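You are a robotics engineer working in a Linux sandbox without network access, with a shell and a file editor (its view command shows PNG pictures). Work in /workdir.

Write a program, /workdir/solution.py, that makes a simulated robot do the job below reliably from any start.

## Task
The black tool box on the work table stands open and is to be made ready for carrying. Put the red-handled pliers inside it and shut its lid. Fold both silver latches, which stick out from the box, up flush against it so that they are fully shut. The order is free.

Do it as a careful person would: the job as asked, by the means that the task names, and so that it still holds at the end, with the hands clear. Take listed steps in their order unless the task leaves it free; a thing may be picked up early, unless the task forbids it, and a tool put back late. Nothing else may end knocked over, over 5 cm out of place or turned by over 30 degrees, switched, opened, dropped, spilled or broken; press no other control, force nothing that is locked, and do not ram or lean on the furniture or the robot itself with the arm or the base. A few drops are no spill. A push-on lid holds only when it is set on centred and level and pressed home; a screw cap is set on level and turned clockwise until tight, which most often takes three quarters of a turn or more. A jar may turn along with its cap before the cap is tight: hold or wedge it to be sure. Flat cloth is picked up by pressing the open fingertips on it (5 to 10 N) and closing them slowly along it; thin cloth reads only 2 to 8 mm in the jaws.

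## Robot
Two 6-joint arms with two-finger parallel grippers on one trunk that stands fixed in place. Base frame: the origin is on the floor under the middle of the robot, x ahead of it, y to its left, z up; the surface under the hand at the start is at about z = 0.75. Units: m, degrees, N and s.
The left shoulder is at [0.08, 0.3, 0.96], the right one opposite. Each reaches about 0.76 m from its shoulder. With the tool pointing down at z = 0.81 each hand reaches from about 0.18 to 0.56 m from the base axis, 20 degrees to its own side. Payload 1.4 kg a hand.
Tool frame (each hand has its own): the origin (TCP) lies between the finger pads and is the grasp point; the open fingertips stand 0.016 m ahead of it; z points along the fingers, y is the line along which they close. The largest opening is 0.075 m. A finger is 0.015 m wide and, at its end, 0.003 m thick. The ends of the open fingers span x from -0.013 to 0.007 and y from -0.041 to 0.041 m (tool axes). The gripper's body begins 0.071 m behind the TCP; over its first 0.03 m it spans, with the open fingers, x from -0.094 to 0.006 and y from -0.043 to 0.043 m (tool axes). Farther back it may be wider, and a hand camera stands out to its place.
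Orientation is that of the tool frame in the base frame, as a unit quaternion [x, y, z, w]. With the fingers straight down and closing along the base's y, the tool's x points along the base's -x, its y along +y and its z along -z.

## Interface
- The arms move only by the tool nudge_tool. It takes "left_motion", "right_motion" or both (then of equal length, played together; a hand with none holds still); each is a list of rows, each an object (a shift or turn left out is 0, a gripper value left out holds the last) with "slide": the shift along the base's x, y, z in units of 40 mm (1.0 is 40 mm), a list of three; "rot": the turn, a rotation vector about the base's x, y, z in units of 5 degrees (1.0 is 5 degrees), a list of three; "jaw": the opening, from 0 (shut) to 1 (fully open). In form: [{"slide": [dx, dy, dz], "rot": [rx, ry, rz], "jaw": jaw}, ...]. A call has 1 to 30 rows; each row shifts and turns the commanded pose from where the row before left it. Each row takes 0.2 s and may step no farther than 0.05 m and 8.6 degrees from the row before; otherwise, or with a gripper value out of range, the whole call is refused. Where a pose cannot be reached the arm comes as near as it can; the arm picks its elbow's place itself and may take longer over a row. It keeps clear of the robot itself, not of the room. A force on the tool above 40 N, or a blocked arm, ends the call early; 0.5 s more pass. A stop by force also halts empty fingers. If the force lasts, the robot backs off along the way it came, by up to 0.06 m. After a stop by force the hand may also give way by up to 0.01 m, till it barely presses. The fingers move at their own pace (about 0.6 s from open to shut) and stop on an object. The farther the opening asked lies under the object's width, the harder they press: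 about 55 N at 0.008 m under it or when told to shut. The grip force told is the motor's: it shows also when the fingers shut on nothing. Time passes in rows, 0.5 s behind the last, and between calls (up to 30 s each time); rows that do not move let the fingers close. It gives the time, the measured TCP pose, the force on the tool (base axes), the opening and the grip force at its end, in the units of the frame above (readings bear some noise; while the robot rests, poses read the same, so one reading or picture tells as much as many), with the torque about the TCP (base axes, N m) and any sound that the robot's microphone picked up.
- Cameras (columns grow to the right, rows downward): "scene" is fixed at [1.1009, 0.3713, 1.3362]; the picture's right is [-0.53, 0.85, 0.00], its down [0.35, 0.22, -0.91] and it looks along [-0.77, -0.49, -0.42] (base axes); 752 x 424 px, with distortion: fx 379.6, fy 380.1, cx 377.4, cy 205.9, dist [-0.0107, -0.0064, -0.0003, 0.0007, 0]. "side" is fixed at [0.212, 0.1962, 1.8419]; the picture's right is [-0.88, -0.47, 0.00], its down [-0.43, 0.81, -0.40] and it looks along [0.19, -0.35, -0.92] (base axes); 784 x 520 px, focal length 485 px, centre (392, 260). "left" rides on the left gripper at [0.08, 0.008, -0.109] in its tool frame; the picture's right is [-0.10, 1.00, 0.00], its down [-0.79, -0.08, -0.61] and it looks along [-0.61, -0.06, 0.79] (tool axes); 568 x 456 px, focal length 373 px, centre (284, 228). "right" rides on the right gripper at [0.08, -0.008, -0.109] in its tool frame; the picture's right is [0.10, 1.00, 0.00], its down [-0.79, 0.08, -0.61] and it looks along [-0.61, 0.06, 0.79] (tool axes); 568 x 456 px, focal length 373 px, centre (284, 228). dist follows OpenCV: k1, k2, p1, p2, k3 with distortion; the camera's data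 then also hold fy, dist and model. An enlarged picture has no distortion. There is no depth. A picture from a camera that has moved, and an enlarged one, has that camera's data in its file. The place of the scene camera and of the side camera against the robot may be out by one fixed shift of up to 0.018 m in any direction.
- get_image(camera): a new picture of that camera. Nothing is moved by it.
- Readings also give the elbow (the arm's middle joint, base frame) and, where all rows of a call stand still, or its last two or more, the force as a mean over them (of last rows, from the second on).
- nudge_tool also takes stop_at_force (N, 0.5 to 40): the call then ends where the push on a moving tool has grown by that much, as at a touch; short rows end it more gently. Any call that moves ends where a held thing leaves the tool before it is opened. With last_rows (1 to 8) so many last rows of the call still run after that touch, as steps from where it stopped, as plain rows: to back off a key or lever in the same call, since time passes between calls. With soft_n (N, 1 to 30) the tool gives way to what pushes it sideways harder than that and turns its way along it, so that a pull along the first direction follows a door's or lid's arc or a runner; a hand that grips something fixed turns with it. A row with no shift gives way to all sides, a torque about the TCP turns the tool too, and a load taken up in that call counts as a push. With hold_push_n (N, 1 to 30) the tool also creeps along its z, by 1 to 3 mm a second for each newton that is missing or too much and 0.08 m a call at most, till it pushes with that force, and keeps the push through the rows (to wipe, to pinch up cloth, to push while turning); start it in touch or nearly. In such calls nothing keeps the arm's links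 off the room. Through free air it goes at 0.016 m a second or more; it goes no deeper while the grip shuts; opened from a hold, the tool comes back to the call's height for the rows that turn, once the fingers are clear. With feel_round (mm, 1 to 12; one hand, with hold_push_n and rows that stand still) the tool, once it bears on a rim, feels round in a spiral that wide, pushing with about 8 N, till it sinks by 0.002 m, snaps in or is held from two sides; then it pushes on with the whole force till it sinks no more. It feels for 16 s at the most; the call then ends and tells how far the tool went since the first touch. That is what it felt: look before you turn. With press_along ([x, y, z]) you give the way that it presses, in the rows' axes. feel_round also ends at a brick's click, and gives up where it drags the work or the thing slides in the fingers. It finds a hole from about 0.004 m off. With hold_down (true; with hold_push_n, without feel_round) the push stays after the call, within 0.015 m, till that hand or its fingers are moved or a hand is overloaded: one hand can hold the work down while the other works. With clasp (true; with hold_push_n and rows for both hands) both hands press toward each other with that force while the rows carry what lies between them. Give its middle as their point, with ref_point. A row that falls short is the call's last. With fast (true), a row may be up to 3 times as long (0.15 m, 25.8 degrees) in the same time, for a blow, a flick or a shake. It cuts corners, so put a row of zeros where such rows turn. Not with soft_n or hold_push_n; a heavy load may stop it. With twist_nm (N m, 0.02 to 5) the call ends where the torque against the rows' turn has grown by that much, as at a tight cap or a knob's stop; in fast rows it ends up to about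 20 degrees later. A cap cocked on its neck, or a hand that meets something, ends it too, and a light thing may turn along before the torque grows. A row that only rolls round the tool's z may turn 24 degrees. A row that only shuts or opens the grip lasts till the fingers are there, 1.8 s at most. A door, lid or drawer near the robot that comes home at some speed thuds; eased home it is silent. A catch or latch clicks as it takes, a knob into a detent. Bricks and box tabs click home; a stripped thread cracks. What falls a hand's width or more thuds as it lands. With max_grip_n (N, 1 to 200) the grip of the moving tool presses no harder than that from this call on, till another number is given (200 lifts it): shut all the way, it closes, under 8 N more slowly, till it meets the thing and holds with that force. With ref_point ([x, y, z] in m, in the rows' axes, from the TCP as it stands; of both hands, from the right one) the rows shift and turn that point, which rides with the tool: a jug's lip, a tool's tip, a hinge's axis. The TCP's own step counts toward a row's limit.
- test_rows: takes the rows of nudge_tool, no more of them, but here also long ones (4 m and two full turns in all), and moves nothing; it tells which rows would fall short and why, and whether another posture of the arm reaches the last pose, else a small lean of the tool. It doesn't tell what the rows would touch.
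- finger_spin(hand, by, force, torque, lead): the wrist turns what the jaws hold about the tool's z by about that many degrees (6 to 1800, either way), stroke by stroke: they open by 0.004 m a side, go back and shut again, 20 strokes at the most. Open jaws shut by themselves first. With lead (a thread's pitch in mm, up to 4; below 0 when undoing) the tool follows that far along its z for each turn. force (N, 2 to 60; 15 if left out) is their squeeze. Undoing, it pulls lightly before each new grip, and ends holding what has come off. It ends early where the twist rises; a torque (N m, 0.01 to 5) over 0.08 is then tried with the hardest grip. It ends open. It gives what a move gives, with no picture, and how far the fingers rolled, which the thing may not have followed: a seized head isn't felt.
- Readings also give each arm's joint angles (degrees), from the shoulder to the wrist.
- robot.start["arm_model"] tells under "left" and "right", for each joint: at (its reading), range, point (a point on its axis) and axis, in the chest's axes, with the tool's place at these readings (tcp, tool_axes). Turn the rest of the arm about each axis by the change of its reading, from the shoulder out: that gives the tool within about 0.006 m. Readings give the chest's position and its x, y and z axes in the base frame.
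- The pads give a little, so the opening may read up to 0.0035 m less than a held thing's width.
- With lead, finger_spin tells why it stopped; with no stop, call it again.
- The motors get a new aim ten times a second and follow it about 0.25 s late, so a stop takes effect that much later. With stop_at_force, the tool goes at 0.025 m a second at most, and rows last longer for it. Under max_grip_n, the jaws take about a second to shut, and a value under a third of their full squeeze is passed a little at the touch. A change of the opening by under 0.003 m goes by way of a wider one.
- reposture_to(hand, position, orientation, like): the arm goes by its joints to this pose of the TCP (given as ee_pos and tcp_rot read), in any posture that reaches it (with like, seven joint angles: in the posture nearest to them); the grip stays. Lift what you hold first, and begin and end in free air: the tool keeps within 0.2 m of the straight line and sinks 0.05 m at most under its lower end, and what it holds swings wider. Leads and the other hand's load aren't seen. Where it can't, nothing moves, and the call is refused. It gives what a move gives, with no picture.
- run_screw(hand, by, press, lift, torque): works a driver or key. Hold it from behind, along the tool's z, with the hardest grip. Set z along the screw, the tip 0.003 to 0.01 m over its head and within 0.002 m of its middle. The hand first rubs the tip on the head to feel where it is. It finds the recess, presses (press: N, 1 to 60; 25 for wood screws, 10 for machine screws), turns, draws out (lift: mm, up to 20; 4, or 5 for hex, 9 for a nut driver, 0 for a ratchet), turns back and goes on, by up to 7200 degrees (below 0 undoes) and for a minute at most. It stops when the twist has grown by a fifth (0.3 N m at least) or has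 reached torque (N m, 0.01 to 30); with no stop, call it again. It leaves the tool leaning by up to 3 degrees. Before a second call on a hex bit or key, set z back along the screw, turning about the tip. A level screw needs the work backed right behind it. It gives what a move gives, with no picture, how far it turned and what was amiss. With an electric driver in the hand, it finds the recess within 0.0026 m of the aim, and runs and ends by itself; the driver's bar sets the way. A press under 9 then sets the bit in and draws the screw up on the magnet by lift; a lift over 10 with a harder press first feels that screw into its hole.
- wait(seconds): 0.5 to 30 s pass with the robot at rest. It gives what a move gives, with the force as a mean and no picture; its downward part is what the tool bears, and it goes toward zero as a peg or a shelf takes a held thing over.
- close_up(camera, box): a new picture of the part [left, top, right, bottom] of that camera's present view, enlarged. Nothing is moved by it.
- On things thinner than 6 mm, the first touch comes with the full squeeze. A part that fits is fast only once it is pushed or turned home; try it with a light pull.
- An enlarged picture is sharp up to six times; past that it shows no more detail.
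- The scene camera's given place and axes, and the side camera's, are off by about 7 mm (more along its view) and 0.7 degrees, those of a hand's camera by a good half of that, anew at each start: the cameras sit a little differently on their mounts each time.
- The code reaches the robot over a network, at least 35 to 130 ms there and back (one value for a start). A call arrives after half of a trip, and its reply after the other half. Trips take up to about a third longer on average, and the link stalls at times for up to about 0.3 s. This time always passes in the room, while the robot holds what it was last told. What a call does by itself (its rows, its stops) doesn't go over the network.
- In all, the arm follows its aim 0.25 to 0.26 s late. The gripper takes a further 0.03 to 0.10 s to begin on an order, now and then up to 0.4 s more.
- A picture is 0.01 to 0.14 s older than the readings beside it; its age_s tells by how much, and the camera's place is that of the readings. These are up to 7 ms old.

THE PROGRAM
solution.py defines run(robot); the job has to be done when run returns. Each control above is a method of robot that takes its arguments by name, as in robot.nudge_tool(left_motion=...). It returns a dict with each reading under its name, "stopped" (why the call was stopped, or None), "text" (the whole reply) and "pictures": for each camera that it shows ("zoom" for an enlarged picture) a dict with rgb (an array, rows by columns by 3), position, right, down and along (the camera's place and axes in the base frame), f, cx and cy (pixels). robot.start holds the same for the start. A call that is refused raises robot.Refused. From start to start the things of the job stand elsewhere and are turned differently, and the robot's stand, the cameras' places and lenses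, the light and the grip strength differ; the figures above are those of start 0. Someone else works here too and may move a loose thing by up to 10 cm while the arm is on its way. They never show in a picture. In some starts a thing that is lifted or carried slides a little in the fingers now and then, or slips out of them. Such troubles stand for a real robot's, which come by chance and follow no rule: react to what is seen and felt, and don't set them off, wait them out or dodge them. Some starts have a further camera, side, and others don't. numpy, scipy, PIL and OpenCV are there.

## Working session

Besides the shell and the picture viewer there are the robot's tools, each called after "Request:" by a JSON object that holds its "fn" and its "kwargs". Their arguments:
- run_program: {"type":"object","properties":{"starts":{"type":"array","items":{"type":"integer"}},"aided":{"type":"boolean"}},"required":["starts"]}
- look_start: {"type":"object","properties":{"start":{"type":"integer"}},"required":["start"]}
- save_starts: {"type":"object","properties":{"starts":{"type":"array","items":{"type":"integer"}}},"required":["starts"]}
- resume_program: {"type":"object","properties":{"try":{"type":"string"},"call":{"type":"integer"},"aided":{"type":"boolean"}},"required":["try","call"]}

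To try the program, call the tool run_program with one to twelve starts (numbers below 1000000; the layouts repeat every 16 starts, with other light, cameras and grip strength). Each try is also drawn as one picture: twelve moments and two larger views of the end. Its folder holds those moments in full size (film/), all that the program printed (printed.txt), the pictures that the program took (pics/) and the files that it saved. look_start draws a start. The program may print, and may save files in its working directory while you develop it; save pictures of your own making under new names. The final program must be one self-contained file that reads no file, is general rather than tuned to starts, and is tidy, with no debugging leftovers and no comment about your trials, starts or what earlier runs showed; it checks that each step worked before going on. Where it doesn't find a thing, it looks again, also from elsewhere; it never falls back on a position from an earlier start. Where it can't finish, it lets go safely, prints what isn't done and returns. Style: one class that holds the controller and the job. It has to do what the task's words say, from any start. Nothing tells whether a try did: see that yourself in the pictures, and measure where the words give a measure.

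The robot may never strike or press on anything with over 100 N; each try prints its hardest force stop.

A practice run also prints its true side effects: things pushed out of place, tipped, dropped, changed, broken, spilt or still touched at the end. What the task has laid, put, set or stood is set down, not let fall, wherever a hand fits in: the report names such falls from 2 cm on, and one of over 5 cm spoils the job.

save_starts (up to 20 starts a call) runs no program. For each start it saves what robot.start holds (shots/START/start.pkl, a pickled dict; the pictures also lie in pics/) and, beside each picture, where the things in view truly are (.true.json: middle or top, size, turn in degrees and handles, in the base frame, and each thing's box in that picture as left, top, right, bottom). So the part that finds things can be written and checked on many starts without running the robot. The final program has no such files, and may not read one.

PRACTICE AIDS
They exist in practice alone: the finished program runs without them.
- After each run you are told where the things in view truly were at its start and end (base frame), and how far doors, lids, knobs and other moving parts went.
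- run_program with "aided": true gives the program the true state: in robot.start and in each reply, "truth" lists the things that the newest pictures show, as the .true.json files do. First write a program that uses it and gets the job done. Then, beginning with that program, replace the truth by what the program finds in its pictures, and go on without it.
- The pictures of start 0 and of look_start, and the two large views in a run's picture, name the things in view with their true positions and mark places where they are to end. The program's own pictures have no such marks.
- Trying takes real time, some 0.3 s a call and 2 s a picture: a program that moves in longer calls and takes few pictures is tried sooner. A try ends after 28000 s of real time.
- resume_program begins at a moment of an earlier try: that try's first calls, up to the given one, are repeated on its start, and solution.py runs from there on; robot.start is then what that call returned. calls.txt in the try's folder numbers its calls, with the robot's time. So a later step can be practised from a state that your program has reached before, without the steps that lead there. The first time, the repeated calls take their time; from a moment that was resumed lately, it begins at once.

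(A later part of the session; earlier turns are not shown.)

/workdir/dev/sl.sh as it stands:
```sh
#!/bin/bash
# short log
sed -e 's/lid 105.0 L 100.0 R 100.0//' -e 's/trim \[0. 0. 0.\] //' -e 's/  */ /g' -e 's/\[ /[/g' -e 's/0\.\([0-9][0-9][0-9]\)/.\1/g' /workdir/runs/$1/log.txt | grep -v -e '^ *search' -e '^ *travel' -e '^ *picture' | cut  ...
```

Request:
{"fn": "run_program", "kwargs": {"starts": [255,259,260,261,262,263,264,265,266,267,268,269], "aided": true}}

```text
start 255: the program ran to its end; ended at 276 s after 108 calls; force stops 0; side effects: none; picture: runs/030_start255/film.png
truly, at the start (base frame, m): pliers middle [0.293, -0.112, 0.758], turned -75.0 degrees; tool box top [0.622, -0.001, 0.76], turned -135.0 degrees; tool box lid middle [0.742, -0.13, 0.975], turned to 105.0 degrees (shut 0.0, open 105.0); left catch middle [0.607, 0.166, 0.841], turned to 100.0 degrees (shut 0.0, open 100.0); right catch middle [0.452, 0.01, 0.835], turned to 100.0 degrees (shut 0.0, open 100.0); screw middle [0.537, -0.292, 0.821], turned -135.0 degrees; chair seat middle [0.538, -0.563, 0.79], turned -135.0 degrees; screw middle [0.713, -0.263, 0.769], turned 156.0 degrees; screw middle [0.719, -0.26, 0.766], turned -90.0 degrees; screw middle [0.732, -0.267, 0.771], turned -19.0 degrees; screw middle [0.74, -0.276, 0.77], turned -131.0 degrees; washer middle [0.738, -0.251, 0.763], turned -75.0 degrees; screw middle [0.744, -0.252, 0.767], turned 75.0 degrees; screw middle [0.747, -0.268, 0.766], turned -31.0 degrees; screw middle [0.749, -0.271, 0.771], turned -158.0 degrees; screw middle [0.753, -0.3, 0.766], turned -109.0 degrees
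truly, at the end (base frame, m): tool box lid middle [0.614, 0.0, 0.921], turned to -0.0 degrees (shut 0.0, open 105.0); left catch middle [0.61, 0.158, 0.872], turned to 0.0 degrees (shut 0.0, open 100.0); right catch middle [0.457, 0.0, 0.869], turned to 0.0 degrees (shut 0.0, open 100.0); chair seat middle [0.538, -0.563, 0.79], turned -135.0 degrees; flat screwdriver middle [0.336, -0.749, 0.764], turned -39.0 degrees; screw middle [0.537, -0.292, 0.821], turned -135.0 degrees; screw middle [0.622, -0.387, 0.821], turned -135.0 degrees; tension knob middle [0.159, -0.85, 0.846], turned to 720.0 degrees (shut 0.0, open 2160.0)
truly, parts that move: tool box lid turns from 0 (shut) to 105 (open) degrees: 105 at the start, -0 to 105 on the way, -0 at the end; left catch turns from 0 (shut) to 100 (open) degrees: 100 at the start, -0 to 100 on the way, 0 at the end; right catch turns from 0 (shut) to 100 (open) degrees: 100 at the start, 0 to 100 on the way, 0 at the end; tension knob turns from 0 (shut) to 2160 (open) degrees: 720 at the start, 720 to 720 on the way, 720 at the end
Done: the pliers are in the box, and its lid and both latches are shut.
t 276.4 cpu 104

start 259: the program ran to its end; ended at 237 s after 107 calls; force stops 0; side effects: none; picture: runs/030_start259/film.png
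truly, at the start (base frame, m): pliers middle [0.309, -0.246, 0.758], turned -173.0 degrees; tool box top [0.587, -0.036, 0.76], turned -135.0 degrees; tool box lid middle [0.707, -0.165, 0.975], turned to 105.0 degrees (shut 0.0, open 105.0); left catch middle [0.572, 0.13, 0.841], turned to 100.0 degrees (shut 0.0, open 100.0); right catch middle [0.417, -0.025, 0.835], turned to 100.0 degrees (shut 0.0, open 100.0); screw middle [0.502, -0.327, 0.821], turned -135.0 degrees; screw middle [0.678, -0.298, 0.769], turned 156.0 degrees; screw middle [0.684, -0.295, 0.766], turned -90.0 degrees; screw middle [0.693, -0.305, 0.766], turned 174.0 degrees; screw middle [0.696, -0.303, 0.771], turned -19.0 degrees; chair seat middle [0.502, -0.598, 0.79], turned -135.0 degrees; washer middle [0.703, -0.286, 0.763], turned -75.0 degrees; screw middle [0.708, -0.287, 0.767], turned 75.0 degrees; screw middle [0.71, -0.266, 0.766], turned 48.0 degrees; tool box middle [0.585, -0.037, 0.82], turned -135.0 degrees; screw middle [0.715, -0.278, 0.766], turned -104.0 degrees
truly, at the end (base frame, m): tool box lid middle [0.578, -0.036, 0.921], turned to -0.0 degrees (shut 0.0, open 105.0); left catch middle [0.573, 0.122, 0.872], turned to 0.1 degrees (shut 0.0, open 100.0); right catch middle [0.421, -0.036, 0.869], turned to 0.0 degrees (shut 0.0, open 100.0); screw middle [0.502, -0.327, 0.821], turned -135.0 degrees; chair seat middle [0.502, -0.598, 0.79], turned -135.0 degrees; screw middle [0.587, -0.422, 0.821], turned -135.0 degrees; flat screwdriver middle [0.301, -0.785, 0.764], turned -39.0 degrees
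truly, parts that move: tool box lid turns from 0 (shut) to 105 (open) degrees: 105 at the start, -0 to 105 on the way, -0 at the end; left catch turns from 0 (shut) to 100 (open) degrees: 100 at the start, 0.1 to 100 on the way, 0.1 at the end; right catch turns from 0 (shut) to 100 (open) degrees: 100 at the start, 0 to 100 on the way, 0 at the end
Done: the pliers are in the box, and its lid and both latches are shut.
t 237.4 cpu 83

start 260: the program ran to its end; ended at 258 s after 102 calls; force stops 0; side effects: none; picture: runs/030_start260/film.png
truly, at the start (base frame, m): pliers middle [0.287, -0.126, 0.758], turned -174.0 degrees; tool box top [0.658, 0.034, 0.76], turned -135.0 degrees; tool box lid middle [0.778, -0.095, 0.975], turned to 105.0 degrees (shut 0.0, open 105.0); left catch middle [0.642, 0.201, 0.841], turned to 100.0 degrees (shut 0.0, open 100.0); right catch middle [0.487, 0.045, 0.835], turned to 100.0 degrees (shut 0.0, open 100.0); screw middle [0.573, -0.256, 0.821], turned -135.0 degrees; chair seat middle [0.573, -0.527, 0.79], turned -135.0 degrees; screw middle [0.749, -0.227, 0.769], turned 156.0 degrees; tool box middle [0.656, 0.033, 0.82], turned -135.0 degrees; washer middle [0.766, -0.319, 0.751], turned -135.0 degrees; screw middle [0.767, -0.232, 0.771], turned -19.0 degrees; screw middle [0.776, -0.241, 0.77], turned -131.0 degrees; screw middle [0.779, -0.216, 0.767], turned 75.0 degrees; flat screwdriver middle [0.372, -0.714, 0.764], turned -39.0 degrees; screw middle [0.788, -0.264, 0.766], turned -109.0 degrees; screw middle [0.782, -0.233, 0.766], turned -31.0 degrees
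truly, at the end (base frame, m): tool box lid middle [0.65, 0.037, 0.921], turned to -0.0 degrees (shut 0.0, open 105.0); left catch middle [0.647, 0.195, 0.872], turned to 0.1 degrees (shut 0.0, open 100.0); right catch middle [0.493, 0.038, 0.869], turned to 0.0 degrees (shut 0.0, open 100.0); flat screwdriver middle [0.372, -0.714, 0.764], turned -39.0 degrees; chair seat middle [0.573, -0.527, 0.79], turned -135.0 degrees; tension knob middle [0.195, -0.815, 0.846], turned to 720.0 degrees (shut 0.0, open 2160.0); gas lift column middle [0.256, -0.869, 1.078], slid to 0.1 (shut 0.0, open 0.1); screw middle [0.658, -0.351, 0.821], turned -135.0 degrees; rocking housing middle [0.236, -0.852, 0.809], turned to -0.0 degrees (shut 0.0, open 12.0)
truly, parts that move: tool box lid turns from 0 (shut) to 105 (open) degrees: 105 at the start, -0 to 105 on the way, -0 at the end; left catch turns from 0 (shut) to 100 (open) degrees: 100 at the start, 0.1 to 100 on the way, 0.1 at the end; right catch turns from 0 (shut) to 100 (open) degrees: 100 at the start, 0 to 100 on the way, 0 at the end; tension knob turns from 0 (shut) to 2160 (open) degrees: 720 at the start, 720 to 720 on the way, 720 at the end; gas lift column slides from 0 (shut) to 100 (open) mm: 100 at the start, 100 to 100 on the way, 100 at the end; rocking housing turns from 0 (shut) to 12 (open) degrees: -0 at the start, -0 to -0 on the way, -0 at the end
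Done: the pliers are in the box, and its lid and both latches are shut.
t 257.8 cpu 103

start 261: the program ran to its end; ended at 276 s after 114 calls; force stops 0; side effects: none; picture: runs/030_start261/film.png
truly, at the start (base frame, m): pliers middle [0.298, -0.154, 0.758], turned 14.0 degrees; tool box top [0.622, 0.07, 0.76], turned -135.0 degrees; tool box lid middle [0.742, -0.059, 0.975], turned to 105.0 degrees (shut 0.0, open 105.0); left catch middle [0.607, 0.236, 0.841], turned to 100.0 degrees (shut 0.0, open 100.0); right catch middle [0.452, 0.081, 0.835], turned to 100.0 degrees (shut 0.0, open 100.0); screw middle [0.537, -0.221, 0.821], turned -135.0 degrees; chair seat middle [0.538, -0.492, 0.79], turned -135.0 degrees; tool box middle [0.621, 0.069, 0.82], turned -135.0 degrees; screw middle [0.713, -0.192, 0.769], turned 156.0 degrees; washer middle [0.731, -0.283, 0.751], turned -135.0 degrees; screw middle [0.732, -0.197, 0.771], turned -19.0 degrees; screw middle [0.74, -0.206, 0.77], turned -131.0 degrees; screw middle [0.757, -0.247, 0.766], turned -138.0 degrees; screw middle [0.744, -0.181, 0.767], turned 75.0 degrees; screw middle [0.749, -0.2, 0.771], turned -158.0 degrees; flat screwdriver middle [0.336, -0.679, 0.764], turned -39.0 degrees
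truly, at the end (base frame, m): tool box lid middle [0.615, 0.073, 0.921], turned to -0.0 degrees (shut 0.0, open 105.0); left catch middle [0.613, 0.231, 0.872], turned to 0.1 degrees (shut 0.0, open 100.0); right catch middle [0.458, 0.074, 0.869], turned to 0.0 degrees (shut 0.0, open 100.0); flat screwdriver middle [0.336, -0.679, 0.764], turned -39.0 degrees; chair seat middle [0.538, -0.492, 0.79], turned -135.0 degrees; tension knob middle [0.159, -0.78, 0.846], turned to 720.0 degrees (shut 0.0, open 2160.0); gas lift column middle [0.221, -0.834, 1.078], slid to 0.1 (shut 0.0, open 0.1); rocking housing middle [0.201, -0.816, 0.809], turned to -0.0 degrees (shut 0.0, open 12.0); screw middle [0.622, -0.316, 0.821], turned -135.0 degrees
truly, parts that move: tool box lid turns from 0 (shut) to 105 (open) degrees: 105 at the start, -0 to 105 on the way, -0 at the end; left catch turns from 0 (shut) to 100 (open) degrees: 100 at the start, 0.1 to 100 on the way, 0.1 at the end; right catch turns from 0 (shut) to 100 (open) degrees: 100 at the start, 0 to 100 on the way, 0 at the end; gas lift column slides from 0 (shut) to 100 (open) mm: 100 at the start, 100 to 100 on the way, 100 at the end; rocking housing turns from 0 (shut) to 12 (open) degrees: -0 at the start, -0 to -0 on the way, -0 at the end; tension knob turns from 0 (shut) to 2160 (open) degrees: 720 at the start, 720 to 720 on the way, 720 at the end
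Done: the pliers are in the box, and its lid and both latches are shut.
t 275.5 cpu 105

start 262: the program ran to its end; ended at 289 s after 117 calls; force stops 0; side effects: none; picture: runs/030_start262/film.png
truly, at the start (base frame, m): pliers middle [0.473, -0.273, 0.758], turned 111.0 degrees; tool box top [0.591, 0.139, 0.76], turned -90.0 degrees; tool box lid middle [0.767, 0.133, 0.975], turned to 105.0 degrees (shut 0.0, open 105.0); left catch middle [0.462, 0.247, 0.841], turned to 100.0 degrees (shut 0.0, open 100.0); right catch middle [0.463, 0.027, 0.835], turned to 100.0 degrees (shut 0.0, open 100.0); tool box middle [0.59, 0.137, 0.82], turned -90.0 degrees; screw middle [0.736, -0.126, 0.821], turned -90.0 degrees; cross-head screwdriver middle [0.766, 0.05, 0.764], turned -95.0 degrees
truly, at the end (base frame, m): tool box lid middle [0.58, 0.137, 0.921], turned to -0.0 degrees (shut 0.0, open 105.0); left catch middle [0.464, 0.245, 0.872], turned to 0.0 degrees (shut 0.0, open 100.0); right catch middle [0.47, 0.025, 0.868], turned to 0.0 degrees (shut 0.0, open 100.0)
truly, parts that move: tool box lid turns from 0 (shut) to 105 (open) degrees: 105 at the start, -0 to 105 on the way, -0 at the end; left catch turns from 0 (shut) to 100 (open) degrees: 100 at the start, -0 to 100 on the way, 0 at the end; right catch turns from 0 (shut) to 100 (open) degrees: 100 at the start, 0 to 100 on the way, 0 at the end
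Done: the pliers are in the box, and its lid and both latches are shut.
t 288.9 cpu 105

start 263: the program ran to its end; ended at 296 s after 126 calls; force stops 1, the hardest at 40 N; side effects: none; picture: runs/030_start263/film.png
truly, at the start (base frame, m): pliers middle [0.224, -0.21, 0.758], turned -155.0 degrees; tool box top [0.552, 0.07, 0.76], turned -135.0 degrees; tool box lid middle [0.672, -0.059, 0.975], turned to 105.0 degrees (shut 0.0, open 105.0); left catch middle [0.536, 0.236, 0.841], turned to 100.0 degrees (shut 0.0, open 100.0); right catch middle [0.381, 0.081, 0.835], turned to 100.0 degrees (shut 0.0, open 100.0); screw middle [0.467, -0.221, 0.821], turned -135.0 degrees; screw middle [0.551, -0.316, 0.821], turned -135.0 degrees; chair seat middle [0.467, -0.492, 0.79], turned -135.0 degrees; screw middle [0.639, -0.404, 0.821], turned -135.0 degrees; tool box middle [0.55, 0.069, 0.82], turned -135.0 degrees; screw middle [0.643, -0.192, 0.769], turned 156.0 degrees; screw middle [0.661, -0.197, 0.771], turned -19.0 degrees; screw middle [0.67, -0.206, 0.77], turned -131.0 degrees; screw middle [0.688, -0.225, 0.769], turned 87.0 degrees; screw middle [0.679, -0.2, 0.771], turned -158.0 degrees; screw middle [0.673, -0.181, 0.767], turned 75.0 degrees
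truly, at the end (base frame, m): tool box lid middle [0.545, 0.071, 0.921], turned to -0.0 degrees (shut 0.0, open 105.0); left catch middle [0.54, 0.229, 0.872], turned to 0.1 degrees (shut 0.0, open 100.0); right catch middle [0.388, 0.07, 0.869], turned to 0.0 degrees (shut 0.0, open 100.0); chair seat middle [0.467, -0.492, 0.79], turned -135.0 degrees; flat screwdriver middle [0.266, -0.679, 0.764], turned -39.0 degrees; screw middle [0.467, -0.221, 0.821], turned -135.0 degrees; screw middle [0.551, -0.316, 0.821], turned -135.0 degrees; gas lift column middle [0.15, -0.834, 1.078], slid to 0.1 (shut 0.0, open 0.1); tension knob middle [0.089, -0.78, 0.846], turned to 720.0 degrees (shut 0.0, open 2160.0); screw middle [0.639, -0.404, 0.821], turned -135.0 degrees; rocking housing middle [0.13, -0.816, 0.809], turned to -0.0 degrees (shut 0.0, open 12.0)
truly, parts that move: tool box lid turns from 0 (shut) to 105 (open) degrees: 105 at the start, -0 to 105 on the way, -0 at the end; left catch turns from 0 (shut) to 100 (open) degrees: 100 at the start, 0.1 to 100 on the way, 0.1 at the end; right catch turns from 0 (shut) to 100 (open) degrees: 100 at the start, -0 to 100 on the way, 0 at the end; gas lift column slides from 0 (shut) to 100 (open) mm: 100 at the start, 100 to 100 on the way, 100 at the end; tension knob turns from 0 (shut) to 2160 (open) degrees: 720 at the start, 720 to 720 on the way, 720 at the end; rocking housing turns from 0 (shut) to 12 (open) degrees: -0 at the start, -0 to -0 on the way, -0 at the end
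Trying again: right hand: stopped in row 11 (right hand): the force on the tool passed its limit at 40 N (the readings are from after the stop); the commanded pose is now the measured one.
Done: the pliers are in the box, and its lid and both latches are shut.
t 295.6 cpu 116

start 264: the program ran to its end; ended at 265 s after 118 calls; force stops 0; side effects: none; picture: runs/030_start264/film.png
truly, at the start (base frame, m): pliers middle [0.39, -0.197, 0.758], turned -108.0 degrees; tool box top [0.658, 0.034, 0.76], turned -135.0 degrees; tool box lid middle [0.778, -0.095, 0.975], turned to 105.0 degrees (shut 0.0, open 105.0); left catch middle [0.642, 0.201, 0.841], turned to 100.0 degrees (shut 0.0, open 100.0); right catch middle [0.487, 0.045, 0.835], turned to 100.0 degrees (shut 0.0, open 100.0); screw middle [0.573, -0.256, 0.821], turned -135.0 degrees; screw middle [0.658, -0.351, 0.821], turned -135.0 degrees; chair seat middle [0.573, -0.527, 0.79], turned -135.0 degrees; screw middle [0.749, -0.227, 0.769], turned 156.0 degrees; tool box middle [0.656, 0.033, 0.82], turned -135.0 degrees; screw middle [0.745, -0.44, 0.821], turned -135.0 degrees; washer middle [0.766, -0.319, 0.751], turned -135.0 degrees; screw middle [0.779, -0.216, 0.767], turned 75.0 degrees; screw middle [0.793, -0.283, 0.766], turned -138.0 degrees; screw middle [0.794, -0.26, 0.769], turned 87.0 degrees; screw middle [0.781, -0.196, 0.766], turned 48.0 degrees
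truly, at the end (base frame, m): tool box lid middle [0.65, 0.037, 0.921], turned to -0.0 degrees (shut 0.0, open 105.0); left catch middle [0.648, 0.195, 0.872], turned to 0.0 degrees (shut 0.0, open 100.0); right catch middle [0.493, 0.039, 0.869], turned to 0.0 degrees (shut 0.0, open 100.0); flat screwdriver middle [0.372, -0.714, 0.764], turned -39.0 degrees; chair seat middle [0.573, -0.527, 0.79], turned -135.0 degrees; screw middle [0.573, -0.256, 0.821], turned -135.0 degrees; tension knob middle [0.195, -0.815, 0.846], turned to 720.0 degrees (shut 0.0, open 2160.0); gas lift column middle [0.256, -0.869, 1.078], slid to 0.1 (shut 0.0, open 0.1); screw middle [0.658, -0.351, 0.821], turned -135.0 degrees
truly, parts that move: tool box lid turns from 0 (shut) to 105 (open) degrees: 105 at the start, -0 to 105 on the way, -0 at the end; left catch turns from 0 (shut) to 100 (open) degrees: 100 at the start, -0 to 100 on the way, 0 at the end; right catch turns from 0 (shut) to 100 (open) degrees: 100 at the start, 0 to 100 on the way, 0 at the end; tension knob turns from 0 (shut) to 2160 (open) degrees: 720 at the start, 720 to 720 on the way, 720 at the end; gas lift column slides from 0 (shut) to 100 (open) mm: 100 at the start, 100 to 100 on the way, 100 at the end; rocking housing turns from 0 (shut) to 12 (open) degrees: -0 at the start, -0 to -0 on the way, -0 at the end
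Done: the pliers are in the box, and its lid and both latches are shut.
t 264.8 cpu 101

start 265: the program ran to its end; ended at 390 s after 179 calls; force stops 0; side effects: none; picture: runs/030_start265/film.png
truly, at the start (base frame, m): pliers middle [0.394, -0.191, 0.758], turned -128.0 degrees; tool box top [0.622, 0.07, 0.76], turned -135.0 degrees; tool box lid middle [0.742, -0.059, 0.975], turned to 105.0 degrees (shut 0.0, open 105.0); left catch middle [0.607, 0.236, 0.841], turned to 100.0 degrees (shut 0.0, open 100.0); right catch middle [0.452, 0.081, 0.835], turned to 100.0 degrees (shut 0.0, open 100.0); screw middle [0.537, -0.221, 0.821], turned -135.0 degrees; chair seat middle [0.538, -0.492, 0.79], turned -135.0 degrees; tool box middle [0.621, 0.069, 0.82], turned -135.0 degrees; screw middle [0.713, -0.192, 0.769], turned 156.0 degrees; screw middle [0.732, -0.197, 0.771], turned -19.0 degrees; screw middle [0.74, -0.206, 0.77], turned -131.0 degrees; flat screwdriver middle [0.336, -0.679, 0.764], turned -39.0 degrees; screw middle [0.744, -0.181, 0.767], turned 75.0 degrees; screw middle [0.749, -0.2, 0.771], turned -158.0 degrees; screw middle [0.758, -0.225, 0.769], turned 87.0 degrees; screw middle [0.746, -0.16, 0.766], turned 48.0 degrees
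truly, at the end (base frame, m): tool box lid middle [0.615, 0.072, 0.921], turned to -0.0 degrees (shut 0.0, open 105.0); left catch middle [0.612, 0.231, 0.872], turned to 0.1 degrees (shut 0.0, open 100.0); right catch middle [0.458, 0.074, 0.869], turned to 0.0 degrees (shut 0.0, open 100.0); flat screwdriver middle [0.336, -0.679, 0.764], turned -39.0 degrees; chair seat middle [0.538, -0.492, 0.79], turned -135.0 degrees; tension knob middle [0.159, -0.78, 0.846], turned to 720.0 degrees (shut 0.0, open 2160.0); gas lift column middle [0.221, -0.834, 1.078], slid to 0.1 (shut 0.0, open 0.1); screw middle [0.537, -0.221, 0.821], turned -135.0 degrees; screw middle [0.622, -0.316, 0.821], turned -135.0 degrees; rocking housing middle [0.201, -0.816, 0.809], turned to -0.0 degrees (shut 0.0, open 12.0)
truly, parts that move: tool box lid turns from 0 (shut) to 105 (open) degrees: 105 at the start, -0 to 105 on the way, -0 at the end; left catch turns from 0 (shut) to 100 (open) degrees: 100 at the start, 0.1 to 100 on the way, 0.1 at the end; right catch turns from 0 (shut) to 100 (open) degrees: 100 at the start, 0 to 100 on the way, 0 at the end; tension knob turns from 0 (shut) to 2160 (open) degrees: 720 at the start, 720 to 720 on the way, 720 at the end; gas lift column slides from 0 (shut) to 100 (open) mm: 100 at the start, 100 to 100 on the way, 100 at the end; rocking housing turns from 0 (shut) to 12 (open) degrees: -0 at the start, -0 to -0 on the way, -0 at the end
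Trying again: something lies too close beside the pliers.
Done: the pliers are in the box, and its lid and both latches are shut.
t 390.2 cpu 152

start 266: the program ran to its end; ended at 269 s after 111 calls; force stops 0; side effects: none; picture: runs/030_start266/film.png
truly, at the start (base frame, m): pliers middle [0.299, -0.111, 0.758], turned -103.0 degrees; tool box top [0.587, 0.034, 0.76], turned -135.0 degrees; tool box lid middle [0.707, -0.095, 0.975], turned to 105.0 degrees (shut 0.0, open 105.0); left catch middle [0.572, 0.201, 0.841], turned to 100.0 degrees (shut 0.0, open 100.0); right catch middle [0.417, 0.045, 0.835], turned to 100.0 degrees (shut 0.0, open 100.0); screw middle [0.502, -0.256, 0.821], turned -135.0 degrees; chair seat middle [0.502, -0.527, 0.79], turned -135.0 degrees; screw middle [0.678, -0.227, 0.769], turned 156.0 degrees; screw middle [0.684, -0.224, 0.766], turned -90.0 degrees; washer middle [0.696, -0.319, 0.751], turned -135.0 degrees; screw middle [0.696, -0.232, 0.771], turned -19.0 degrees; screw middle [0.705, -0.241, 0.77], turned -131.0 degrees; tool box middle [0.585, 0.033, 0.82], turned -135.0 degrees; washer middle [0.703, -0.216, 0.763], turned -75.0 degrees; screw middle [0.708, -0.216, 0.767], turned 75.0 degrees; screw middle [0.714, -0.235, 0.771], turned -158.0 degrees
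truly, at the end (base frame, m): tool box lid middle [0.579, 0.037, 0.921], turned to -0.0 degrees (shut 0.0, open 105.0); left catch middle [0.577, 0.195, 0.872], turned to 0.1 degrees (shut 0.0, open 100.0); right catch middle [0.422, 0.038, 0.869], turned to 0.0 degrees (shut 0.0, open 100.0); chair seat middle [0.502, -0.527, 0.79], turned -135.0 degrees; flat screwdriver middle [0.301, -0.714, 0.764], turned -39.0 degrees; screw middle [0.502, -0.256, 0.821], turned -135.0 degrees; screw middle [0.587, -0.351, 0.821], turned -135.0 degrees; tension knob middle [0.124, -0.815, 0.846], turned to 720.0 degrees (shut 0.0, open 2160.0); gas lift column middle [0.185, -0.869, 1.078], slid to 0.1 (shut 0.0, open 0.1)
truly, parts that move: tool box lid turns from 0 (shut) to 105 (open) degrees: 105 at the start, -0 to 105 on the way, -0 at the end; left catch turns from 0 (shut) to 100 (open) degrees: 100 at the start, 0.1 to 100 on the way, 0.1 at the end; right catch turns from 0 (shut) to 100 (open) degrees: 100 at the start, 0 to 100 on the way, 0 at the end; gas lift column slides from 0 (shut) to 100 (open) mm: 100 at the start, 100 to 100 on the way, 100 at the end; tension knob turns from 0 (shut) to 2160 (open) degrees: 720 at the start, 720 to 720 on the way, 720 at the end
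Done: the pliers are in the box, and its lid and both latches are shut.
t 269.4 cpu 102

start 267: the program ran to its end; ended at 643 s after 296 calls; force stops 0; side effects: none; picture: runs/030_start267/film.png
truly, at the start (base frame, m): pliers middle [0.239, -0.085, 0.758], turned 3.0 degrees; tool box top [0.552, 0.07, 0.76], turned -135.0 degrees; tool box lid middle [0.672, -0.059, 0.975], turned to 105.0 degrees (shut 0.0, open 105.0); left catch middle [0.536, 0.236, 0.841], turned to 100.0 degrees (shut 0.0, open 100.0); right catch middle [0.381, 0.081, 0.835], turned to 100.0 degrees (shut 0.0, open 100.0); screw middle [0.551, -0.316, 0.821], turned -135.0 degrees; chair seat middle [0.467, -0.492, 0.79], turned -135.0 degrees; screw middle [0.643, -0.192, 0.769], turned 156.0 degrees; tool box middle [0.55, 0.069, 0.82], turned -135.0 degrees; screw middle [0.649, -0.189, 0.766], turned -90.0 degrees; screw middle [0.661, -0.197, 0.771], turned -19.0 degrees; screw middle [0.67, -0.206, 0.77], turned -131.0 degrees; screw middle [0.688, -0.225, 0.769], turned 87.0 degrees; washer middle [0.668, -0.18, 0.763], turned -75.0 degrees; screw middle [0.679, -0.2, 0.771], turned -158.0 degrees; screw middle [0.673, -0.181, 0.767], turned 75.0 degrees
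truly, at the end (base frame, m): pliers middle [0.279, -0.013, 0.758], turned -14.0 degrees; tool box top [0.554, 0.074, 0.76], turned -137.0 degrees; tool box lid middle [0.67, -0.059, 0.975], turned to 105.0 degrees (shut 0.0, open 105.0); left catch middle [0.544, 0.241, 0.842], turned to 100.0 degrees (shut 0.0, open 100.0); right catch middle [0.384, 0.09, 0.835], turned to 100.0 degrees (shut 0.0, open 100.0); chair seat middle [0.467, -0.492, 0.79], turned -135.0 degrees; flat screwdriver middle [0.266, -0.679, 0.764], turned -39.0 degrees; screw middle [0.551, -0.316, 0.821], turned -135.0 degrees; gas lift column middle [0.15, -0.834, 1.078], slid to 0.1 (shut 0.0, open 0.1); screw middle [0.639, -0.404, 0.821], turned -135.0 degrees; tension knob middle [0.089, -0.78, 0.846], turned to 720.0 degrees (shut 0.0, open 2160.0); rocking housing middle [0.13, -0.816, 0.809], turned to -0.0 degrees (shut 0.0, open 12.0)
truly, parts that move: tool box lid turns from 0 (shut) to 105 (open) degrees: 105 at the start, 105 to 105 on the way, 105 at the end; left catch turns from 0 (shut) to 100 (open) degrees: 100 at the start, 100 to 100 on the way, 100 at the end; right catch turns from 0 (shut) to 100 (open) degrees: 100 at the start, 100 to 100 on the way, 100 at the end; gas lift column slides from 0 (shut) to 100 (open) mm: 100 at the start, 100 to 100 on the way, 100 at the end; tension knob turns from 0 (shut) to 2160 (open) degrees: 720 at the start, 720 to 720 on the way, 720 at the end; rocking housing turns from 0 (shut) to 12 (open) degrees: -0 at the start, -0 to -0 on the way, -0 at the end
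Trying again: left hand: stopped in row 22 (left hand): the held thing left the tool; the commanded pose is now the measured one.
Not done: the pliers are not in the box; the lid is not shut; the right latch is not shut; the left latch is not shut.
t 642.6 cpu 306

start 268: the program ran to its end; ended at 300 s after 118 calls; force stops 0; side effects: none; picture: runs/030_start268/film.png
truly, at the start (base frame, m): pliers middle [0.534, -0.234, 0.758], turned 90.0 degrees; tool box top [0.591, 0.139, 0.76], turned -90.0 degrees; tool box lid middle [0.767, 0.133, 0.975], turned to 105.0 degrees (shut 0.0, open 105.0); left catch middle [0.462, 0.247, 0.841], turned to 100.0 degrees (shut 0.0, open 100.0); right catch middle [0.463, 0.027, 0.835], turned to 100.0 degrees (shut 0.0, open 100.0); tool box middle [0.59, 0.137, 0.82], turned -90.0 degrees; cross-head screwdriver middle [0.766, 0.05, 0.764], turned -95.0 degrees
truly, at the end (base frame, m): pliers middle [0.643, 0.097, 0.768], turned 102.0 degrees; tool box lid middle [0.583, 0.136, 0.921], turned to -0.0 degrees (shut 0.0, open 105.0); left catch middle [0.47, 0.246, 0.872], turned to 0.0 degrees (shut 0.0, open 100.0); right catch middle [0.471, 0.026, 0.869], turned to 0.0 degrees (shut 0.0, open 100.0)
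truly, parts that move: tool box lid turns from 0 (shut) to 105 (open) degrees: 105 at the start, -0 to 105 on the way, -0 at the end; left catch turns from 0 (shut) to 100 (open) degrees: 100 at the start, -0 to 100 on the way, 0 at the end; right catch turns from 0 (shut) to 100 (open) degrees: 100 at the start, 0 to 100 on the way, 0 at the end
Done: the pliers are in the box, and its lid and both latches are shut.
t 299.8 cpu 106

start 269: the program ran to its end; ended at 268 s after 108 calls; force stops 0; side effects: none; picture: runs/030_start269/film.png
truly, at the start (base frame, m): pliers middle [0.242, -0.131, 0.758], turned -128.0 degrees; tool box top [0.587, 0.034, 0.76], turned -135.0 degrees; tool box lid middle [0.707, -0.095, 0.975], turned to 105.0 degrees (shut 0.0, open 105.0); left catch middle [0.572, 0.201, 0.841], turned to 100.0 degrees (shut 0.0, open 100.0); right catch middle [0.417, 0.045, 0.835], turned to 100.0 degrees (shut 0.0, open 100.0); screw middle [0.502, -0.256, 0.821], turned -135.0 degrees; screw middle [0.587, -0.351, 0.821], turned -135.0 degrees; chair seat middle [0.502, -0.527, 0.79], turned -135.0 degrees; screw middle [0.678, -0.227, 0.769], turned 156.0 degrees; screw middle [0.684, -0.224, 0.766], turned -90.0 degrees; washer middle [0.696, -0.319, 0.751], turned -135.0 degrees; screw middle [0.696, -0.232, 0.771], turned -19.0 degrees; screw middle [0.705, -0.241, 0.77], turned -131.0 degrees; tool box middle [0.585, 0.033, 0.82], turned -135.0 degrees; washer middle [0.703, -0.216, 0.763], turned -75.0 degrees; screw middle [0.708, -0.216, 0.767], turned 75.0 degrees
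truly, at the end (base frame, m): tool box lid middle [0.58, 0.037, 0.921], turned to -0.0 degrees (shut 0.0, open 105.0); left catch middle [0.578, 0.195, 0.872], turned to 0.0 degrees (shut 0.0, open 100.0); right catch middle [0.423, 0.039, 0.869], turned to 0.0 degrees (shut 0.0, open 100.0); chair seat middle [0.502, -0.527, 0.79], turned -135.0 degrees; flat screwdriver middle [0.301, -0.714, 0.764], turned -39.0 degrees; screw middle [0.587, -0.351, 0.821], turned -135.0 degrees; tension knob middle [0.124, -0.815, 0.846], turned to 720.0 degrees (shut 0.0, open 2160.0); gas lift column middle [0.185, -0.869, 1.078], slid to 0.1 (shut 0.0, open 0.1)
truly, parts that move: tool box lid turns from 0 (shut) to 105 (open) degrees: 105 at the start, -0 to 105 on the way, -0 at the end; left catch turns from 0 (shut) to 100 (open) degrees: 100 at the start, -0 to 100 on the way, 0 at the end; right catch turns from 0 (shut) to 100 (open) degrees: 100 at the start, 0 to 100 on the way, 0 at the end; tension knob turns from 0 (shut) to 2160 (open) degrees: 720 at the start, 720 to 720 on the way, 720 at the end; gas lift column slides from 0 (shut) to 100 (open) mm: 100 at the start, 100 to 100 on the way, 100 at the end
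Done: the pliers are in the box, and its lid and both latches are shut.
t 267.8 cpu 104
```

```bash
cd /workdir; dev/sl.sh 030_start267 170 | grep -v -E '^ *[lr] t[0-9]' | sed -n '18,90p' | cut -c1-130; grep -E "^ *search" runs/030_start267/log.txt | sed -n '12,50p' | cut -c1-110
```

```text
 spot left score 0.87 shown 0.98 at [.244 -.082 .765] 1.1 spread 0 raised .000
 settle ['left']
 sink ['left']
 touch_down ['left']
 spot left score 0.81 shown 0.90 at [.247 -.081 .763] 2.3 spread 0 raised -.002
 spot left score 0.81 shown 0.89 at [.245 -.081 .765] 2.2 spread 0 raised .000
 lift_out ['left']
 !! left hand: stopped in row 22 (left hand): the held thing left the tool; the commanded pose is now the measured one
 !! left hand: stopped in row 22 (left hand): the held thing left the tool; the commanded pose is now the measured one
 !! left hand: stopped in row 22 (left hand): the held thing left the tool; the commanded pose is now the measured one
draw_back []
 back_off ['left']
 restate_aim ['left']
 back_off ['right']
find_box []
 angle lid 105.0
 observe side False q 0.83 n [1427. 1677. 60. 62.] ang [0. 105. 96.6 92.2] box [.556 .078 .767] [2.1 -0. -46.2] 
 observe scene False q 0.78 n [1518. 1396. 77. 55.] ang [0. 105. 100. 99.1] box [.556 .078 .767] [2. -0.1 -46.2] 
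 angle lid 105.0
stow_pliers []
 find_pliers []
 inspect_pliers ['right']
 observe right False None box [.556 .078 .767] [2. -0.1 -46.2] ([0.0, 0.0, 0.0, 0.0, 0.0, 0.0], [0.0, -0.0, 0.0])
 spot right score 0.91 shown 1.00 at [.271 -.016 .765] 0.3 spread 1 raised .000
 pick_up []
 sight_box ['right']
 observe right False q 0.92 n [1758. 632. 105. 60.] ang [0. 105. 99.5 99.5] box [.555 .076 .767] [2. -0.1 -46.3] ([-0.2, 0.4, 0.5,
 inspect_pliers ['right']
 observe right False q 0.90 n [443. 0. 0. 152.] ang [0. 105. 100. 94.6] box [.554 .077 .765] [2. 0.1 -46.2] ([-1.0, -0.1, 1.5, 1.8
 spot right score 0.94 shown 1.00 at [.272 -.024 .763] -1.6 spread 1 raised .000
 seize ['right']
 sink ['right']
 spot right score 0.96 shown 1.00 at [.272 -.028 .763] -2.1 spread 1 raised .000
 settle ['right']
 sink ['right']
 touch_down ['right']
 spot right score 0.96 shown 0.78 at [.275 -.029 .762] -2.4 spread 0 raised -.001
 spot right score 0.96 shown 0.77 at [.275 -.029 .763] -2.4 spread 0 raised .000
 tug ['right']
 back_off ['right']
stow_pliers []
 find_pliers []
 inspect_pliers ['right']
 observe right False None box [.554 .077 .765] [2. 0.1 -46.2] ([-1.0, -0.1, 1.5, 1.8, -1.5, -0.9], [17.0, 3.0, 6.0])
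 spot right score 0.89 shown 0.97 at [.272 -.012 .763] -5.8 spread 1 raised .000
 pick_up []
 sight_box ['right']
 observe right False q 0.74 n [1499. 993. 37. 10.] ang [0. 105. 97.4 96.4] box [.554 .077 .765] [2. 0.2 -46.1] ([-0.4, -0.5, 1.3, 
 inspect_pliers ['right']
 observe right False None box [.554 .077 .765] [2. 0.2 -46.1] ([-0.4, -0.5, 1.3, 2.6, -1.4, -1.1], [17.0, 5.0, 4.0])
 spot right score 0.92 shown 1.00 at [.269 -.016 .762] -4.8 spread 0 raised .000
 seize ['right']
 sink ['right']
 spot right score 0.95 shown 1.00 at [.269 -.017 .762] -5.1 spread 1 raised .000
 settle ['right']
 sink ['right']
 touch_down ['right']
 spot right score 0.96 shown 0.85 at [.272 -.018 .763] -4.6 spread 1 raised .001
 spot right score 0.96 shown 0.85 at [.272 -.018 .762] -4.5 spread 1 raised .000
 tug ['right']
 back_off ['right']
stow_pliers []
 find_pliers []
 inspect_pliers ['right']
 observe right False None box [.554 .077 .765] [2. 0.2 -46.1] ([-0.4, -0.5, 1.3, 2.6, -1.4, -1.1], [17.0, 5.0, 4.0])
 spot right score 0.88 shown 0.97 at [.268 -.007 .762] -5.1 spread 1 raised .000
 pick_up []
 sight_box ['right']
 observe right False q 0.84 n [1742. 927. 28. 82.] ang [0. 105. 100. 100.] box [.553 .077 .765] [2. 0.2 -46.2] ([-0.5, -0.4, 1.7, 
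 inspect_pliers ['right']
 observe right False None box [.553 .077 .765] [2. 0.2 -46.2] ([-0.5, -0.4, 1.7, 2.3, -1.0, -0.9], [17.0, 4.0, 3.0])
 spot right score 0.94 shown 1.00 at [.272 -.015 .763] -5.2 spread 0 raised .000
 seize ['right']
    search (2.45, 'right', [[44.0, 20.0, 101.0, 66.0, -5.0, 39.0], [45.0, 34.0, 113.0, 39.0, -5.0, 39.0]])
    search (4.28, 'left', [[-57.0, 36.0, 78.0, 73.0, 12.0, -58.0], [-54.0, 56.0, 73.0, 59.0, 11.0, -55.0]])
      search (-0.88, 'left', [[-55.0, 54.0, 75.0, 58.0, 12.0, -55.0], [-52.0, 23.0, 83.0, 82.0, 12.0, -52.0]])
    search None
    search None
    search (1.01, 'left', [[-65.0, 22.0, 101.0, 52.0, -18.0, 104.0], [-65.0, 37.0, 112.0, 26.0, -18.0, 104.0]]
    search (0.59, 'left', [[-61.0, 26.0, 94.0, 56.0, -16.0, 103.0], [-60.0, 40.0, 105.0, 31.0, -16.0, 104.0]])
    search (0.72, 'left', [[-51.0, 26.0, 94.0, 68.0, 10.0, -51.0], [-51.0, 39.0, 106.0, 43.0, 10.0, -51.0]])
    search (0.99, 'left', [[-54.0, 33.0, 84.0, 73.0, 14.0, -54.0], [-53.0, 48.0, 91.0, 52.0, 14.0, -53.0]])
    search (1.04, 'right', [[62.0, 18.0, 106.0, 51.0, 16.0, -104.0], [63.0, 33.0, 118.0, 24.0, 16.0, -103.0]])
    search (-2.19, 'right', [[23.0, -4.0, 139.0, -3.0, -14.0, 20.0], [42.0, 26.0, 146.0, -42.0, 1.0, 33.0]])
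    search (0.71, 'right', [[53.0, 28.0, 90.0, 69.0, -10.0, 53.0], [53.0, 41.0, 101.0, 45.0, -10.0, 53.0]])
    search (0.48, 'right', [[50.0, 20.0, 101.0, 65.0, -7.0, 49.0], [50.0, 34.0, 113.0, 39.0, -7.0, 49.0]])
    search None
    search (1.28, 'right', [[65.0, 14.0, 112.0, 49.0, 17.0, -104.0], [64.0, 32.0, 123.0, 21.0, 17.0, -104.0]])
    search (0.05, 'right', [[67.0, 12.0, 123.0, 33.0, 32.0, -112.0], [66.0, 35.0, 130.0, 3.0, 31.0, -113.0]])
    search (0.62, 'right', [[54.0, 25.0, 97.0, 65.0, -11.0, 55.0], [54.0, 39.0, 108.0, 40.0, -11.0, 55.0]])
    search (0.39, 'right', [[51.0, 16.0, 108.0, 62.0, -8.0, 52.0], [51.0, 32.0, 119.0, 34.0, -8.0, 52.0]])
    search None
    search None
    search (0.68, 'left', [[-65.0, 22.0, 101.0, 52.0, -19.0, 104.0], [-65.0, 37.0, 112.0, 26.0, -19.0, 104.0]]
    search (0.21, 'left', [[-64.0, 25.0, 100.0, 49.0, -26.0, 103.0], [-64.0, 41.0, 109.0, 24.0, -26.0, 104.0]]
    search (0.51, 'left', [[-51.0, 25.0, 95.0, 68.0, 8.0, -44.0], [-51.0, 39.0, 106.0, 43.0, 8.0, -44.0]])
    search (0.81, 'left', [[-54.0, 33.0, 84.0, 73.0, 12.0, -48.0], [-54.0, 47.0, 93.0, 51.0, 12.0, -47.0]])
    search (1.37, 'right', [[65.0, 16.0, 111.0, 49.0, 17.0, -104.0], [65.0, 33.0, 121.0, 21.0, 17.0, -104.0]])
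    search None
    search (0.51, 'right', [[55.0, 26.0, 95.0, 65.0, -10.0, 61.0], [55.0, 40.0, 106.0, 39.0, -10.0, 61.0]])
    search (0.44, 'right', [[52.0, 18.0, 106.0, 62.0, -9.0, 57.0], [52.0, 34.0, 117.0, 35.0, -9.0, 57.0]])
    search None
    search (1.3, 'right', [[65.0, 15.0, 111.0, 50.0, 16.0, -104.0], [65.0, 32.0, 122.0, 22.0, 16.0, -104.0]])
    search (-0.08, 'right', [[67.0, 12.0, 123.0, 33.0, 31.0, -112.0], [66.0, 35.0, 129.0, 4.0, 31.0, -112.0]])
    search (0.57, 'right', [[55.0, 25.0, 96.0, 65.0, -11.0, 59.0], [55.0, 40.0, 107.0, 40.0, -11.0, 59.0]])
    search (0.41, 'right', [[52.0, 17.0, 107.0, 62.0, -9.0, 56.0], [52.0, 33.0, 118.0, 35.0, -9.0, 56.0]])
    search None
    search None
    search (0.58, 'left', [[-64.0, 20.0, 103.0, 52.0, -17.0, 104.0], [-64.0, 36.0, 114.0, 26.0, -17.0, 104.0]]
    search (0.32, 'left', [[-63.0, 24.0, 99.0, 51.0, -21.0, 104.0], [-62.0, 40.0, 109.0, 26.0, -21.0, 104.0]])
    search (0.59, 'left', [[-50.0, 25.0, 96.0, 69.0, 9.0, -44.0], [-50.0, 39.0, 107.0, 43.0, 9.0, -44.0]])
    search (0.85, 'left', [[-54.0, 33.0, 85.0, 73.0, 13.0, -48.0], [-53.0, 47.0, 94.0, 51.0, 13.0, -47.0]])
```

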